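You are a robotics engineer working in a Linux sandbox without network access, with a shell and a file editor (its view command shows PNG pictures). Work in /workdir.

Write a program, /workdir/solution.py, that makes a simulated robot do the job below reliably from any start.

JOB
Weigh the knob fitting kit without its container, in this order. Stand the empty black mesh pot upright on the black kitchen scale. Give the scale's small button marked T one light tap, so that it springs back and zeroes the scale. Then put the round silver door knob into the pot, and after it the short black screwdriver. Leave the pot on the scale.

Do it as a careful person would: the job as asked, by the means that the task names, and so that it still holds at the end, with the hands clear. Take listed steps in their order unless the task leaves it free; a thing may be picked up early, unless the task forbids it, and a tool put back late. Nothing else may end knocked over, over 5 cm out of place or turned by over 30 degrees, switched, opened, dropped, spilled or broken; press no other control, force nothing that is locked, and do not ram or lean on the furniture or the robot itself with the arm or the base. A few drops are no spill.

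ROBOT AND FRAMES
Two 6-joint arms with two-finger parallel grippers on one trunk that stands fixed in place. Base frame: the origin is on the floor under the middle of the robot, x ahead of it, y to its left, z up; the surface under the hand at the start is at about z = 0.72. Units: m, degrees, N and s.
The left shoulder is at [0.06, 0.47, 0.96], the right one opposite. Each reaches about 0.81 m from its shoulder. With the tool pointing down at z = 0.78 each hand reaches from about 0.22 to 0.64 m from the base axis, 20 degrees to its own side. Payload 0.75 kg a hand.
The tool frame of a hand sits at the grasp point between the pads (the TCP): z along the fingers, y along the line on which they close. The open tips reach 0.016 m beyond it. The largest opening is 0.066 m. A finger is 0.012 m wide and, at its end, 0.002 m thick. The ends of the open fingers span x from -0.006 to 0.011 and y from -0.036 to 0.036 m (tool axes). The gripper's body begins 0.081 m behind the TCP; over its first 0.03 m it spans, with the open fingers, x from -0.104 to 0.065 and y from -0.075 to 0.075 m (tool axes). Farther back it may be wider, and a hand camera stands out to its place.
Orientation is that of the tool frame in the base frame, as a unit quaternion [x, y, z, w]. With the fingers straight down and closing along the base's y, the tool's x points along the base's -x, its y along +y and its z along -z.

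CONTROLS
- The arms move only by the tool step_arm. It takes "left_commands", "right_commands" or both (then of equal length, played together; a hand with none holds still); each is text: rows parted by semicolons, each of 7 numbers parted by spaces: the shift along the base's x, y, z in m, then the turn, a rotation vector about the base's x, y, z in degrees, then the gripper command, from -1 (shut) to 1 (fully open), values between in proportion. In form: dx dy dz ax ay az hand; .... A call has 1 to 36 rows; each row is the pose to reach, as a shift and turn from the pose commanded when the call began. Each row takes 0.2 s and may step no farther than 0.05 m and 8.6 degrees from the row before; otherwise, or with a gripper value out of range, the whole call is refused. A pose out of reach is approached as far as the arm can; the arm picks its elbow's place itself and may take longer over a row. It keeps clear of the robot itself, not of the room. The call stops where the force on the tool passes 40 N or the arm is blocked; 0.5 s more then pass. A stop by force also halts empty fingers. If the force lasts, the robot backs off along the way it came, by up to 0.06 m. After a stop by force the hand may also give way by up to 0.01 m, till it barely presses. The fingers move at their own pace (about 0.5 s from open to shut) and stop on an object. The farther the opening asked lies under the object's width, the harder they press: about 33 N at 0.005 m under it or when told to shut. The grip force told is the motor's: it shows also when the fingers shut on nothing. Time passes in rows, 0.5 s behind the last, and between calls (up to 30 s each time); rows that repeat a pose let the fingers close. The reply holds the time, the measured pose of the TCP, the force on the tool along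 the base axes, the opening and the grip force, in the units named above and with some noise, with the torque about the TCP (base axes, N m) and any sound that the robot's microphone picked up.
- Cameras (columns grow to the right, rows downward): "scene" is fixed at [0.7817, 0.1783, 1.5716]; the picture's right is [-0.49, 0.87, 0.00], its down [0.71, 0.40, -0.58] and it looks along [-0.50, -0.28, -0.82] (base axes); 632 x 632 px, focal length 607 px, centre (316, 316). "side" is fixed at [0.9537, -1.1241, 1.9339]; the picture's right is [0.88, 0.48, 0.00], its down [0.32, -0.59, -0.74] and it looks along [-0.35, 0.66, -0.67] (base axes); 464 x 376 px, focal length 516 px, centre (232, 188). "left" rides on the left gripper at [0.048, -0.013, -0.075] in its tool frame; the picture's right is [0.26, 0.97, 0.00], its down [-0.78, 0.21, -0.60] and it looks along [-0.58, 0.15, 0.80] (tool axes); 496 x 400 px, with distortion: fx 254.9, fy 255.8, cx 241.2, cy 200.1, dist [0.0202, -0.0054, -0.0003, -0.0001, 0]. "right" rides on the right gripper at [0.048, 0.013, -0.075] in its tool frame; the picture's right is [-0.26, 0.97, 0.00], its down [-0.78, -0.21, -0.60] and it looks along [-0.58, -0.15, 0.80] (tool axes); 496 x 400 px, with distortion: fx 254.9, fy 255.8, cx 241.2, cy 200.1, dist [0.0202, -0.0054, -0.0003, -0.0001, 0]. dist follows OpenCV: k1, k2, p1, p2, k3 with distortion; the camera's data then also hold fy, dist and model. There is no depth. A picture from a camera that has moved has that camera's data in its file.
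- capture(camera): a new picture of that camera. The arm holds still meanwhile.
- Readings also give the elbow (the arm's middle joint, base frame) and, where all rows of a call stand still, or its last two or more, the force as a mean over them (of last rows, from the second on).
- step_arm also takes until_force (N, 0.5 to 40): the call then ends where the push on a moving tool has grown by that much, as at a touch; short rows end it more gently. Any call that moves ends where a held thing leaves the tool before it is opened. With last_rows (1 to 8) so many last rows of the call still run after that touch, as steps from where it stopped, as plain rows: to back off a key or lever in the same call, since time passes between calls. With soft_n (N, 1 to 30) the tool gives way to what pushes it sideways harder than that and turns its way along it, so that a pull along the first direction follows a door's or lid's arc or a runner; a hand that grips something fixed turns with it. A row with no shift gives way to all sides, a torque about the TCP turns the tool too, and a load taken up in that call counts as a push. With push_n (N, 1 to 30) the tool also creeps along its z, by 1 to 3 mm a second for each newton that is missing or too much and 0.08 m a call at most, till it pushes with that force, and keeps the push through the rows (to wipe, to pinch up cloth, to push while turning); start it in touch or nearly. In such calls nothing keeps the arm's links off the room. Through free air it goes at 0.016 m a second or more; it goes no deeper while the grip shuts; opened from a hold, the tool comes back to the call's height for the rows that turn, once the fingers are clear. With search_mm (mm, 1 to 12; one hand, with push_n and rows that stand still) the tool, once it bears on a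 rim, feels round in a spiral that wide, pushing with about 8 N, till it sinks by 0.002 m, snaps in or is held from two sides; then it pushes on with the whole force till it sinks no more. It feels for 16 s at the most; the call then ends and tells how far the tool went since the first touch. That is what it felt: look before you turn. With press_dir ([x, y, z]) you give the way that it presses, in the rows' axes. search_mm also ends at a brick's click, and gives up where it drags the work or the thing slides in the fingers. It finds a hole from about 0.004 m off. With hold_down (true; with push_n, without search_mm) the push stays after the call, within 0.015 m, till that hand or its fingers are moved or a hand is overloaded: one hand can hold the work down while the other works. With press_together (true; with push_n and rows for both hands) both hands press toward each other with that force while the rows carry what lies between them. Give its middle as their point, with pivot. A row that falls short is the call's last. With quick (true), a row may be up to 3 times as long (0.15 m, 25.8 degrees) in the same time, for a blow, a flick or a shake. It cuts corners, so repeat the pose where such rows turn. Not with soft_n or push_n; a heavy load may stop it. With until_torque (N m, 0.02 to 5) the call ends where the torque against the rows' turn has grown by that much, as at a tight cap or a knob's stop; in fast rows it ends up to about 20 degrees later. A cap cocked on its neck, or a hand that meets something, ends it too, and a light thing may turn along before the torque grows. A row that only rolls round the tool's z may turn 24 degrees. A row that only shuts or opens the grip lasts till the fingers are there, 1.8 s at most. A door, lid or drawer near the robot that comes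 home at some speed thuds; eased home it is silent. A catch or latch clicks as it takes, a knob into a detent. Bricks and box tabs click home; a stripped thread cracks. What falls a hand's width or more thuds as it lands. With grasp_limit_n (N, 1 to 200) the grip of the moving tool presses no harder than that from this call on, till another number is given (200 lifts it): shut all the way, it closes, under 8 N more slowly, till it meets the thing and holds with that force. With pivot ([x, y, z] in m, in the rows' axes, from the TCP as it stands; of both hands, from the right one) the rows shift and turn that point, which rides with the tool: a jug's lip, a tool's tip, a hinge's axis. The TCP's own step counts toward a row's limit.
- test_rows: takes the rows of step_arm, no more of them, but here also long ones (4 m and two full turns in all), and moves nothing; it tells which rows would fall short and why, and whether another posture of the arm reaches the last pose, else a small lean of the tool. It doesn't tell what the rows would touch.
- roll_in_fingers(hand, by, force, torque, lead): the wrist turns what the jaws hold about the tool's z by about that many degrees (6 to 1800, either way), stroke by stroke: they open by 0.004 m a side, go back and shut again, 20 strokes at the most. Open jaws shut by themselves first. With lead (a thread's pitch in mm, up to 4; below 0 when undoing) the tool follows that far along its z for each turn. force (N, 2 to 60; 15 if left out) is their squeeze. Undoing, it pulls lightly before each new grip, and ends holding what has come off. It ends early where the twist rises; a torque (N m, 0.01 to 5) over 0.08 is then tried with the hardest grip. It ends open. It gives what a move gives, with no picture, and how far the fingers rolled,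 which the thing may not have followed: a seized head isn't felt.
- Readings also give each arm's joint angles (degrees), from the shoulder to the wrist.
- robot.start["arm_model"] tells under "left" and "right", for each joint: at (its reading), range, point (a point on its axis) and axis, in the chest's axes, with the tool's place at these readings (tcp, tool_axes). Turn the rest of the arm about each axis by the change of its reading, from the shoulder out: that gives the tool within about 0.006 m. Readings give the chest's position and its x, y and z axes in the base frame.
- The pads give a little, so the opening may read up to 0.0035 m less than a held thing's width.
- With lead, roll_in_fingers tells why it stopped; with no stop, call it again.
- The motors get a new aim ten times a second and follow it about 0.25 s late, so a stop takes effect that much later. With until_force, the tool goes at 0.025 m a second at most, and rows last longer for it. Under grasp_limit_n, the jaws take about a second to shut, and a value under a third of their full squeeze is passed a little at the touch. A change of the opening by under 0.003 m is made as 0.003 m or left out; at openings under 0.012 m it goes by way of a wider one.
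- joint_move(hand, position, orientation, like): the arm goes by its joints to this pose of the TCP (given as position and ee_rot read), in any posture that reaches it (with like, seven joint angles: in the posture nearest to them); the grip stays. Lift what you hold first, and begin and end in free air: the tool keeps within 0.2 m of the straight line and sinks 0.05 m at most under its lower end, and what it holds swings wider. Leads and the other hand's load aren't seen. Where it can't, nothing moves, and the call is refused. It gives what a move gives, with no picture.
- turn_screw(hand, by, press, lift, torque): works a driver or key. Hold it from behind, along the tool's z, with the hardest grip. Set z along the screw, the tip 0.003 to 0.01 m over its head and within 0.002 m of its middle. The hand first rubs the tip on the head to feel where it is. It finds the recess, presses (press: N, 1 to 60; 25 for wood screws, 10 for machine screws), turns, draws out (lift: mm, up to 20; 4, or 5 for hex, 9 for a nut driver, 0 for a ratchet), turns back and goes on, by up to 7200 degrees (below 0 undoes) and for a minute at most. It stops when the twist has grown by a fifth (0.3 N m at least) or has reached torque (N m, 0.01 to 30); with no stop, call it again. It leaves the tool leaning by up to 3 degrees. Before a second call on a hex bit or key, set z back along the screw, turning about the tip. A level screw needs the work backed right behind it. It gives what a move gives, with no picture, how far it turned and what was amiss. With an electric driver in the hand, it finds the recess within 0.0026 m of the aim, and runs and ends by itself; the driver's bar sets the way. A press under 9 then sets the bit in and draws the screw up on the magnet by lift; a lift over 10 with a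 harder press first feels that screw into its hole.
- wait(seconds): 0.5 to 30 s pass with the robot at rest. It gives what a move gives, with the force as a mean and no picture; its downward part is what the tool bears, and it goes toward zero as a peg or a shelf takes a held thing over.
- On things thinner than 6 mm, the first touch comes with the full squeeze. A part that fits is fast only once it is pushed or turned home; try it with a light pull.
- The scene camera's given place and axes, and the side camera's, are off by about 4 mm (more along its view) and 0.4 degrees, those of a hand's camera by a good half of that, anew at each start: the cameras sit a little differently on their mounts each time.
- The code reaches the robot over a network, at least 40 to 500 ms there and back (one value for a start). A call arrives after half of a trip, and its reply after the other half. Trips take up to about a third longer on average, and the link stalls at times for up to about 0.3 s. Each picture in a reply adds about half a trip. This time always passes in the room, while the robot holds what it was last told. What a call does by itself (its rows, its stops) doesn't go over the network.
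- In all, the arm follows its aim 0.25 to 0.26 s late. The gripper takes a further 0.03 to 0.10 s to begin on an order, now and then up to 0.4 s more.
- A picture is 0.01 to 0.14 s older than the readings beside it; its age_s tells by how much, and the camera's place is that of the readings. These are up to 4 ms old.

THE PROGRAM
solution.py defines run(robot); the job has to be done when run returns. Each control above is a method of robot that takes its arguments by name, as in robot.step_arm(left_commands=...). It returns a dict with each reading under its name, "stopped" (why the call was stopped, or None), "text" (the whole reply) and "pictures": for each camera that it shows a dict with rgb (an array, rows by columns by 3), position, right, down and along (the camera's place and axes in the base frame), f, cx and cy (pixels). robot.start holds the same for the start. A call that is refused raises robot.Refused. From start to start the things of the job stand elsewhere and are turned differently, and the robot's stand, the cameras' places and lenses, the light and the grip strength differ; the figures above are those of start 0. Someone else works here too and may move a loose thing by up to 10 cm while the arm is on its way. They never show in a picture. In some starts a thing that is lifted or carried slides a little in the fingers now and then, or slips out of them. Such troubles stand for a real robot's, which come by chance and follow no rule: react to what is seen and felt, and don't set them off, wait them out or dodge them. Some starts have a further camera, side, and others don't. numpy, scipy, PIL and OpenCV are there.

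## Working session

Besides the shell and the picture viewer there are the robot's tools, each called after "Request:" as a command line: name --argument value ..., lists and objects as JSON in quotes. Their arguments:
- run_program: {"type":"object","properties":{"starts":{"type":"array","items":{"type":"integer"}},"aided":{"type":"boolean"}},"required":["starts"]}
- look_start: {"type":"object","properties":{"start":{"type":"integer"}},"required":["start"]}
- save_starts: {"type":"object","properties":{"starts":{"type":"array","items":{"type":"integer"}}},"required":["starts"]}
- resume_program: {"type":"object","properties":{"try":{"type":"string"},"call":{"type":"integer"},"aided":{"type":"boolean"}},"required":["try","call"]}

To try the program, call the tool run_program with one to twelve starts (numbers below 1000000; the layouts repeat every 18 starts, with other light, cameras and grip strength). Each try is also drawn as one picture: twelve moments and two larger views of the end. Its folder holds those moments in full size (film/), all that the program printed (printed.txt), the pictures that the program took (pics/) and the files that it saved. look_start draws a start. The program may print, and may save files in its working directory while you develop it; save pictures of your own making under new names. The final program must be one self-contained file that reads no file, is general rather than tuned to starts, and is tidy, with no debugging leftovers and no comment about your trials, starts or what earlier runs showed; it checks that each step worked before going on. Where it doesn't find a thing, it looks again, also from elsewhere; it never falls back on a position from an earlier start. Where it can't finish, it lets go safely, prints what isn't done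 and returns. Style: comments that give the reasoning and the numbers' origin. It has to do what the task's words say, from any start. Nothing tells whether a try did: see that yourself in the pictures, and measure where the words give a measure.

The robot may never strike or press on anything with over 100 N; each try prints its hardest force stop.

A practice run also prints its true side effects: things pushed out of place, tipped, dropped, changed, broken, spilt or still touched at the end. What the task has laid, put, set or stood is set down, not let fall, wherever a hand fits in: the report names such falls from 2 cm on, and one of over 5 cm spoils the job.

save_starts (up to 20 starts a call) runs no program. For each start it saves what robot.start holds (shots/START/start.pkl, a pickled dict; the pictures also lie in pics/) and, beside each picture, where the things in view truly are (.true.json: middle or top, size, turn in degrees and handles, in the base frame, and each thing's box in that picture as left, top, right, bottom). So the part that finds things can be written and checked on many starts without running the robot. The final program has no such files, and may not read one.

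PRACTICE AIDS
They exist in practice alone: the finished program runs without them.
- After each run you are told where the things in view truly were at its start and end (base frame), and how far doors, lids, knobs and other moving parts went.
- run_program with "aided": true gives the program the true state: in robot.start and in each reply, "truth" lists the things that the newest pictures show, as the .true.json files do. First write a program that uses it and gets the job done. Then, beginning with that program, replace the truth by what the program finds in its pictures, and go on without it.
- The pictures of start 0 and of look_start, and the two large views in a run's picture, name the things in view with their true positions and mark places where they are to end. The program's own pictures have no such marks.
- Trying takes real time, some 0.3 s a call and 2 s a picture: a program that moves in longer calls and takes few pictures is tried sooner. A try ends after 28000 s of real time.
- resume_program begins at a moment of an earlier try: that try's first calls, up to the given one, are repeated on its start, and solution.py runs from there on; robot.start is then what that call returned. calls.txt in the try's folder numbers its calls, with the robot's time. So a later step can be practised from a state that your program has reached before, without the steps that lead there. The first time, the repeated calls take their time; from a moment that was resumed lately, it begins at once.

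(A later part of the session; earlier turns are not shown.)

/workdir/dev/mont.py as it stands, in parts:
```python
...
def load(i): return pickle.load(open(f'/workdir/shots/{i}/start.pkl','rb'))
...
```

```bash
cd /workdir; cat dev/e6.py; echo ------; cat dev/base.py dev/q.py dev/sheet.py dev/truth.py dev/mont.py dev/p1.py dev/a14.py
```

```text
import pickle
np.set_printoptions(precision=1, suppress=True, linewidth=160)
def tipto(A,tip,axes=None,within=.002,step=.01):
    axes=A.goal[1] if axes is None else axes
    r=A.move(tip-axes@FINGERTIPS,axes,within,step)
    if not r: raise SystemExit('STOP '+A.reply['text'][:300])
def tip(A): p,R=A.pose(); return p+R@FINGERTIPS
def run(robot):
    T={t['name']:t for t in robot.start['truth']}; LOG=[]; out=open('o.txt','w')
    def P(*a): print(*a,file=out,flush=True)
    def snap(A,tag):
        rep=robot.capture(camera=A.side); pic=rep['pictures'][A.side]
        LOG.append(dict(tag=tag,cam=A.side,pic=pic,truth=rep['truth'],w=A.width,off=A.offsets,mount=A.mount))
        return HandView(pic,A.side,A.width,A.offsets,A.mount)
    def tr(n): return [t for t in LOG[-1]['truth'] if t['name']==n][0]
    scale=np.array([*T['kitchen scale']['centre'][:2],.738,1,0,0]); L=Arm(robot,'left'); R=Arm(robot,'right')
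    park=lambda A:np.array([.36,SHOULDER[A.side][1]*.85,.98])
    def aim(A,c,dist,dh,lean,tag):
        ax=hand_axes(bearing(A.side,c)+np.radians(dh),np.radians(lean)); d=unit(np.array([-.3,0,1])); tcp=c-ax@(np.array(MOUNTS[A.side][0])+dist*d)
        if not reachable(A.side,tcp,ax) or tcp[2]<.79: P('skip',tag,dh,lean); return
        if tcp[2]<.87 and np.linalg.norm(tcp[:2]-np.array(T['pen pot']['centre'][:2]))<.17: P('skip pot',tag,dh,lean); return
        A.move(A.goal[0]*[1,1,0]+[0,0,max(A.goal[0][2],.87)],within=.03,step=.045); A.move(tcp*[1,1,0]+[0,0,max(tcp[2],.87)],ax,.03,.045); A.move(tcp,ax,.01); return snap(A,tag)
    try:
        for A in(R,L): A.transfer(park(A),hand_axes(0)); A.v0=snap(A,'mount')
        for A in(L,R):
            V=[]; b=bearing(A.side,scale[:3]); d=np.linalg.norm(scale[:2]-SHOULDER[A.side][:2])
            for back,z,lean,dh in((.11,.94,0,0),(.16,.89,25,0)):
                p=np.r_[scale[:2],z]-max(back,d-.56)*level(b); A.move(p,hand_axes(b+np.radians(dh),np.radians(lean)),.01); V.append(snap(A,'scale'))
            A.mount,sup=fit_mount(V+[A.v0]); M=[match_scale(v.place(A.offsets,A.mount),scale) for v in V]; P([m is not None for m in M])
            A.offsets,sc2,err=fit_offsets([m for m in M if m],scale,A.mount); A.goal=A.pose(); P(A.side,A.mount*1e3,sup,np.degrees(A.offsets),(sc2-scale)*1e3,err)
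            for a in((.3,60,10),(.28,-60,10),(.26,100,0),(.3,0,20),(.22,0,20),(.25,35,35),(.25,0,-12)): aim(A,scale[:3]-[.03,0,0],*a,'scale')
            if A is R:
                c=np.array([*T['pen pot']['centre'][:2],.78])
                for a in((.26,0,0),(.21,0,10),(.21,80,0),(.22,0,30),(.21,170,-10),(.21,-100,10)): aim(A,c,*a,'pot')
            else:
                c=np.array([*T['spare door knob']['centre'][:2],.735])
                for a in((.26,0,0),(.18,0,10),(.18,80,0),(.19,0,30),(.18,150,-10)): aim(A,c,*a,'knob')
                c=np.array(T['stubby screwdriver']['centre'])
                for a in((.26,0,0),(.18,0,-15),(.18,80,-15),(.19,0,25),(.18,150,-15),(.18,-90,-15)): aim(A,c,*a,'sd')
            A.move(A.goal[0]*[1,1,0]+[0,0,.93],within=.03)
            btn=on_scale(sc2,BUTTON); b=bearing(A.side,btn)
            for lean in(18,25,32):
                ax=hand_axes(b,np.radians(lean))
                if reachable(A.side,btn+[0,0,.05],ax): break
            tipto(A,btn+[0,0,.2]-.06*level(b),ax,.01,.03); tipto(A,btn+[0,0,.08]-.03*level(b),ax,.005,.02); snap(A,'btn'); A.grip(0.); tipto(A,btn+[0,0,.03]); v=snap(A,'btn'); s=refine([v],SCALE,sc2,.006,.005); P('scale close',(s.place-sc2)*1e3,s[1:]); btn=on_scale(s.place,BUTTON)
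            for dz in(12,8,6,4.5,3,1.5,0,-1.5,-3):
                tipto(A,btn+[0,0,dz*1e-3],None,.1)
                if dz>9: continue
                snap(A,'press'); now=tr('kitchen scale tare button')['now']; P('press',lean,dz,(tip(A)-btn)*1e3,now)
                if now>.0008: break
            tipto(A,btn+[0,0,.2]-.06*level(b),ax,.01,.03); A.grip(.066); A.move(park(A),hand_axes(0),.02)
    finally: pickle.dump(LOG,open('log.pkl','wb'))
------
import sys,pickle,time; sys.path.insert(0,'/workdir/dev')
import glob
for _f in sorted(glob.glob('/workdir/src/[a-z]_*.py')): exec(compile(open(_f).read(),_f,'exec'))
from sheet import sheet
np.set_printoptions(precision=2, suppress=True, linewidth=170)
def draw(view,pts,im=None,col=(255,0,0),z=2):
    if im is None: im=cv2.resize(view.rgb,None,fx=z,fy=z,interpolation=cv2.INTER_CUBIC)
    for p in view.project(np.atleast_2d(pts)):
        if abs(p).max()<3000: cv2.circle(im,tuple(int(v) for v in np.rint((p+.5)*z-.5)),1,col,-1)
    return im
import sys,pickle; sys.path.insert(0,'/workdir/dev')
from sheet import sheet
L=pickle.load(open(sys.argv[1]+'/log.pkl','rb')); ids=[int(a) for a in sys.argv[4:]]
sheet([L[i]['pic']['rgb'] for i in ids],int(sys.argv[2]),int(sys.argv[3]),labels=[f"{i} {L[i]['tag']}" for i in ids],gamma=.8)
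import numpy as np,cv2
def sheet(ims,cols,w=None,out='/workdir/dev/v.png',labels=None,gamma=1):
    ims=[np.ascontiguousarray(i[:,:,::-1]) for i in ims]
    w=w or ims[0].shape[1]; h=int(round(ims[0].shape[0]*w/ims[0].shape[1]))
    ims=[cv2.resize(i,(w,h),interpolation=cv2.INTER_AREA if i.shape[1]>w else cv2.INTER_CUBIC) for i in ims]
    if gamma!=1: ims=[(255*(i/255.)**gamma).astype(np.uint8) for i in ims]
    for k,i in enumerate(ims): cv2.putText(i,str(labels[k] if labels else k),(4,16),0,.5,(0,0,255),1)
    while len(ims)%cols: ims.append(np.zeros_like(ims[0]))
    cv2.imwrite(out,np.vstack([np.hstack(ims[k:k+cols]) for k in range(0,len(ims),cols)]))
import json,glob
def truth(i):
    d={}
    for f in sorted(glob.glob(f'/workdir/shots/{i}/pics/*.true.json')):
        for t in json.load(open(f))['things']: d[t['name']]=t
    return d
if __name__=='__main__':
    for i in range(18):
        d=truth(i); print(i)
        for k,t in d.items(): print('   ',k,{a:b for a,b in t.items() if a not in('name','box','moves','axis','now')})
import pickle,sys,numpy as np,cv2
def load(i): return pickle.load(open(f'/workdir/shots/{i}/start.pkl','rb'))
if __name__=='__main__':
    for k in range(3):
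        ims=[]
        for i in range(k*6,k*6+6):
            s=load(i); im=s['pictures']['scene']['rgb'][:,:,::-1].copy()
            print(i,list(s['pictures']),im.shape,s['pictures']['scene']['position'],s['pictures']['scene']['f'],s['left_position'],s['right_position'])
            im=cv2.resize(im,(632,632))
            cv2.putText(im,str(i),(10,30),0,1,(0,0,255),2); ims.append(im)
        cv2.imwrite(f'dev/m{k}.png',np.vstack([np.hstack(ims[:3]),np.hstack(ims[3:])]))
exec(open('/workdir/dev/base.py').read())
from truth import truth
def desc(side,tips,axes): q=np.degrees(inverse(side,tcp_for(tips,axes),axes)); return 'lean%d q%d,%d,%d e%.1f'%(np.degrees(np.arccos(-axes[2,2])),q[3],q[4],q[5],ease(side,tips,axes))
for st in range(18):
    T=truth(st); sc=np.r_[T['kitchen scale']['centre'][:2],.738,1,0,0]; spot=on_scale(sc,PAN); spot=spot+.025*unit((SHOULDER['left']-spot)*[1,1,0]); pot=upright(spot); t0=time.time()
    g,(tp,ax)=plan_pot('right',upright(np.r_[T['pen pot']['centre'][:2],.72]),spot); o='%d pot %s > %s | tap %s'%(st,desc('right',g.tips,g.axes),desc('right',tp,ax),desc('right',*plan_tap('right',on_scale(sc,BUTTON),pot)))
    t=T['stubby screwdriver']; a=level(np.radians(t['yaw']))
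    for th,pl in((KNOB,upright(np.r_[T['spare door knob']['centre'][:2],.72])),(DRIVER,np.r_[np.array(t['centre'])-.022*a,a])):
        try:
            g=plan_grasp('left',th,pl,pot); h=in_hand(pl,g.tips,g.axes); c,tp,ax=plan_drop('left',th,h,g.width,pot); p2=from_hand(h,tp,ax)
            o+='\n     %s w%d %s > %s fall %d depth %d tilt %d'%(th.name[:4],g.width*1e3,desc('left',g.tips,g.axes),desc('left',tp,ax),(solid_points(th,p2)[:,2].min()-.741)*1e3,(.836-tp[2])*1e3,np.degrees(np.arccos(abs(p2[5]))))
        except Setback as e: o+=' '+str(e)
    print(o,'t%.1f'%(time.time()-t0))
exec(open('/workdir/dev/base.py').read())
from truth import truth; from mont import load
NAMES={'pot':'pen pot','knob':'spare door knob','screwdriver':'stubby screwdriver','scale':'kitchen scale'}
for st in map(int,sys.argv[1:]):
    S=load(st); T=truth(st); o=''; t0=time.time()
    for cam in('scene','side'):
        if cam not in S['pictures']: continue
        v=View(S['pictures'][cam]); o+=' |'
        for th in(SCALE,POT,KNOB,DRIVER):
            t=T[NAMES[th.name]]; c=np.array(t['centre']); yaw=t['yaw']+(90 if th is SCALE else 0)
            if th is DRIVER: c-=.022*level(np.radians(yaw))
            good=[0];bad=[0]
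            for s in search(v,th,(.22,-.6),(.72,.6)):
                d=np.linalg.norm(s.place[:2]-c[:2])*1e3; y=(np.degrees(np.arctan2(s.place[4],s.place[3]))-yaw+180)%360-180 if th.lies else 0
                (good if d<20 and abs(y)<25 else bad).append(s.score)
            o+=' %s%s %.2f/%.2f'%('!!' if max(good)<=max(bad) else '  ',th.name[:3],max(good),max(bad))
    print(st,o,'t%.1f'%(time.time()-t0))
```

View /workdir/start0/pics/000_scene.png

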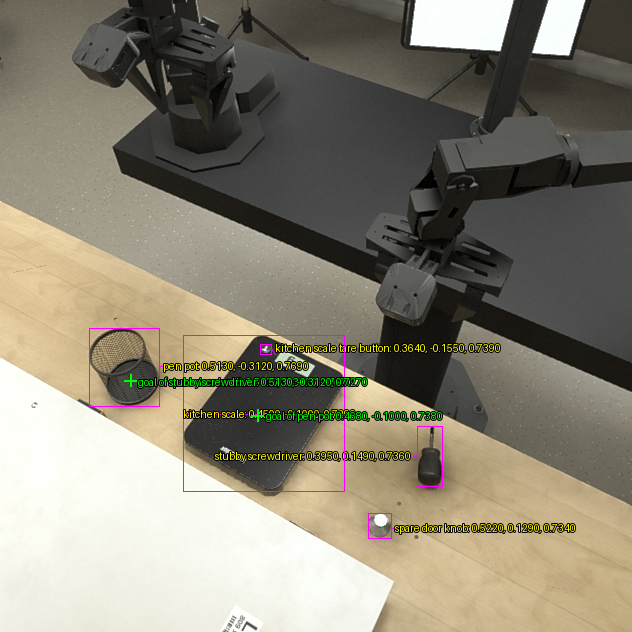

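```bash
cd /workdir; cat > dev/a16.py <<'E'
exec(open('/workdir/dev/base.py').read())
L=pickle.load(open('runs/007_start9/log.pkl','rb'))
for i,e in enumerate(L): print(i,e['tag'],e['cam'],end=' | ')
print(); print([t for t in L[-1]['truth']])
E
python3 dev/a16.py; ls runs/007_start9; cat runs/007_start9/printed.txt | head -30; tail -20 runs/007_start9/calls.txt | cut -c1-200
```

```text
0 mount right | 1 mount left | 2 calib left | 3 calib left | 4 calib right | 5 calib right | 6 pot far right | 7 pot near right | 8 pot at right | 9 pot held right | 10 pot lifted right | 11 pot lifted scene | 12 pot over right | 13 pot down scene | 14 pot left right | 15 pot left scene | 16 btn far right | 17 btn mid right | 18 btn near right | 19 btn close right | 20 press scene | 21 press scene | 22 tared right | 23 tared scene | 24 knob far left | 25 knob near left | 26 knob at left | 27 knob held left | 28 knob lifted left | 29 knob far left | 30 knob over left | 31 knob in left | 32 knob in left | 33 knob in left | 34 knob in left | 35 knob in left | 36 knob in left | 37 knob in scene | 38 knob let go left | 39 knob left left | 40 knob left scene | 41 sd far left | 42 sd mid left | 43 sd near left | 44 sd at left | 45 sd held left | 46 sd lifted left | 47 sd over left | 48 sd over scene | 49 sd in left | 50 sd in left | 51 sd in left | 52 sd in left | 53 sd in left | 54 sd in scene | 55 sd let go left | 56 sd left left | 57 end scene | 
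[{'name': 'pen pot', 'centre': [0.41, -0.112, 0.778], 'size': [0.08, 0.08, 0.098], 'yaw': -120.0, 'tilt': 90, 'foot_top_z': [0.731, 0.825]}, {'name': 'kitchen scale pan', 'top': [0.468, -0.1, 0.738], 'size': [0.146, 0.14], 'yaw': -90.0}, {'name': 'kitchen scale tare button', 'centre': [0.364, -0.155, 0.739], 'handles': [[0.364, -0.155, 0.741]], 'moves': 'slides', 'axis': [0.0, 0.0, -1.0], 'now': -0.0, 'shut_open': [0.0, 0.002]}, {'name': 'spare door knob', 'centre': [0.509, 0.124, 0.734], 'size': [0.032, 0.032, 0.028], 'yaw': -77.0, 'tilt': 0, 'foot_top_z': [0.72, 0.748]}, {'name': 'stubby screwdriver', 'centre': [0.479, 0.215, 0.736], 'size': [0.095, 0.036, 0.033], 'yaw': -144.0, 'tilt': 0, 'foot_top_z': [0.72, 0.753], 'handles': [[0.5, 0.23, 0.736]]}, {'name': 'screwdriver reverse button', 'centre': [0.657, 0.408, 0.763], 'moves': 'slides', 'axis': [0.0, 0.0, -1.0], 'now': -0.0, 'shut_open': [0.0, 0.003]}, {'name': 'screwdriver bit holder', 'centre': [0.647, 0.48, 0.741], 'moves': 'turns', 'axis': [0.14, -0.99, 0.0], 'pivot': [0.65, 0.46, 0.741], 'now': 0.0, 'shut_open': [0.0, 360.0]}, {'name': 'cordless screwdriver', 'centre': [0.661, 0.386, 0.741], 'size': [0.042, 0.042, 0.15], 'yaw': 8.0, 'tilt': 90, 'foot_top_z': [0.72, 0.762]}, {'name': 'kitchen scale', 'centre': [0.45, -0.1, 0.729], 'size': [0.17, 0.22, 0.018], 'yaw': -90.0, 'tilt': 0, 'foot_top_z': [0.72, 0.738]}, {'name': 'screwdriver battery', 'centre': [0.671, 0.31, 0.741], 'size': [0.042, 0.042, 0.09], 'yaw': 8.0, 'tilt': 90, 'foot_top_z': [0.72, 0.762]}, {'name': 'sponge', 'centre': [0.45, 0.74, 0.736], 'corners': [[0.503, 0.753, 0.723], [0.418, 0.783, 0.723], [0.398, 0.727, 0.723], [0.482, 0.696, 0.737]], 'top_z': 0.752}]
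calls.txt
film
film.png
log.pkl
o.txt
pics
printed.txt
solution.py
STOP stopped in row 1 (left hand): the force on the tool passed its limit at 40 N (the readings are from after the stop); the commanded pose is now the measured one left_position: [0.4762, -0.0878, 0.8126]
STOP stopped in row 1 (left hand): the force on the tool passed its limit at 40 N (the readings are from after the stop); the commanded pose is now the measured one left_position: [0.4683, -0.0764, 0.9208]
STOP stopped in row 6 (left hand): the force on the tool passed its limit at 46 N (the readings are from after the stop); the commanded pose is now the measured one left_position: [0.4326, 0.203, 0.7374]
STOP None left_position: [0.468, 0.0371, 0.882]
STOP None left_position: [0.4431, 0.0331, 0.7752]
STOP None left_position: [0.4414, 0.0352, 0.7676]
STOP None left_position: [0.4388, 0.0388, 0.7555]
STOP None left_position: [0.4374, 0.0414, 0.7507]
STOP None left_position: [0.4342, 0.0453, 0.7391]
STOP None left_position: [0.4385, 0.035, 0.7564]
148 144.4 s capture
149 144.5 s capture
150 146.9 s step_arm
151 147.0 s capture
152 147.9 s step_arm
153 148.0 s capture
154 148.9 s step_arm
155 148.9 s capture
156 149.8 s step_arm
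157 149.8 s capture
158 150.6 s step_arm
159 150.7 s capture
160 150.8 s capture
161 152.1 s step_arm
162 152.1 s capture
163 153.5 s step_arm
164 154.9 s step_arm
165 155.0 s capture
166 160.4 s step_arm
167 160.4 s capture
```

```bash
cd /workdir; cat dev/a15.py; cat dev/a13.py
```

```text
exec(open('/workdir/dev/base.py').read())
from truth import truth; from mont import load
NAMES={'pot':'pen pot','knob':'spare door knob','screwdriver':'stubby screwdriver','scale':'kitchen scale'}
ims=[];lab=[]
for st,cam,th in((3,'scene',DRIVER),(7,'scene',DRIVER),(12,'scene',DRIVER),(10,'scene',KNOB),(11,'scene',KNOB),(17,'scene',KNOB),(3,'side',KNOB),(9,'side',SCALE),(2,'side',DRIVER),(10,'side',DRIVER)):
    v=View(load(st)['pictures'][cam]); c=np.array(truth(st)[NAMES[th.name]]['centre']); b=blobs(v,th,(.22,-.6),(.72,.6),6)
    im=draw(v,b,z=3); ims.append(cv2.getRectSubPix(im,(380,380),tuple(map(float,v.project(c)*3)))); lab.append(f'{st} {th.name} {np.linalg.norm(b[:,:2]-c[:2],axis=1).min():.3f}')
sheet(ims,5,labels=lab)
exec(open('/workdir/dev/base.py').read())
NAMES={'pot':'pen pot','knob':'spare door knob','screwdriver':'stubby screwdriver','scale':'kitchen scale'}
for st in(1,8,14):
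  L=pickle.load(open(f'runs/008_start{st}/log.pkl','rb'))
  for side in('left','right'):
    E=[e for e in L if e['cam']==side]; T={t['name']:t for e in L for t in e['truth']}; scale=np.r_[T['kitchen scale']['centre'][:2],.738,1,0,0]
    mk=lambda e,o=np.zeros(6),m=np.zeros(3):HandView(e['pic'],side,e['w'],o,m)
    m,_=fit_mount([mk(e) for e in E[:3]]); M=[match_scale(mk(e,m=m),scale) for e in E if e['tag']=='scale']
    for n in(2,9):
        off,sc,err=fit_offsets([k for k in M[:n] if k],scale,m); o=''
        for e in E:
            if e['tag']=='btn':
                v=mk(e,off,m); s=refine([v],SCALE,sc,.006,.004); o+=' close %s %.2f %.2f'%((s.place-sc)[:3]*1e3,s.support,s.in_view)
            if e['tag']=='press':
                now=[t for t in e['truth'] if 'tare' in t['name']][0]['now']; v=mk(e,off,m); low=v.from_tool(finger_corners(0,1)[0])[:,2].min()
                if .0003<now: o+=' | touch %.1f now %.1f'%((low+now-.741)*1e3,now*1e3)
        print(st,side,n,np.degrees(off).round(1),'%.2f'%err,o)
        if n==2:
            o=''
            for e in E:
                th={'pot':POT,'knob':KNOB,'sd':DRIVER}.get(e['tag'])
                if th:
                    t=[t for t in e['truth'] if t['name']==NAMES[th.name]][0]; c=np.array(t['centre']); v=mk(e,off,m); s=search(v,th,c[:2]-.1,c[:2]+.1)
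                    if th is DRIVER: c-=.022*level(np.radians(t['yaw']))
                    o+=' %s None'%th.name[0] if s is None else ' %s(%d %d %d s%.1f%s)'%(th.name[0],*np.rint((s.place[:3]-[*c[:2],BENCH+th.height]-(sc-scale)[:3])*1e3),s.support,' y%d'%((np.degrees(np.arctan2(s.place[4],s.place[3]))-t['yaw']+180)%360-180) if th.lies else '')
            print('      ',o)
```

```bash
cd /workdir; python3 dev/q.py runs/007_start9 4 420 7 8 10 12 14 16 18 22 25 30 36 39
```

```text
(no output)
```

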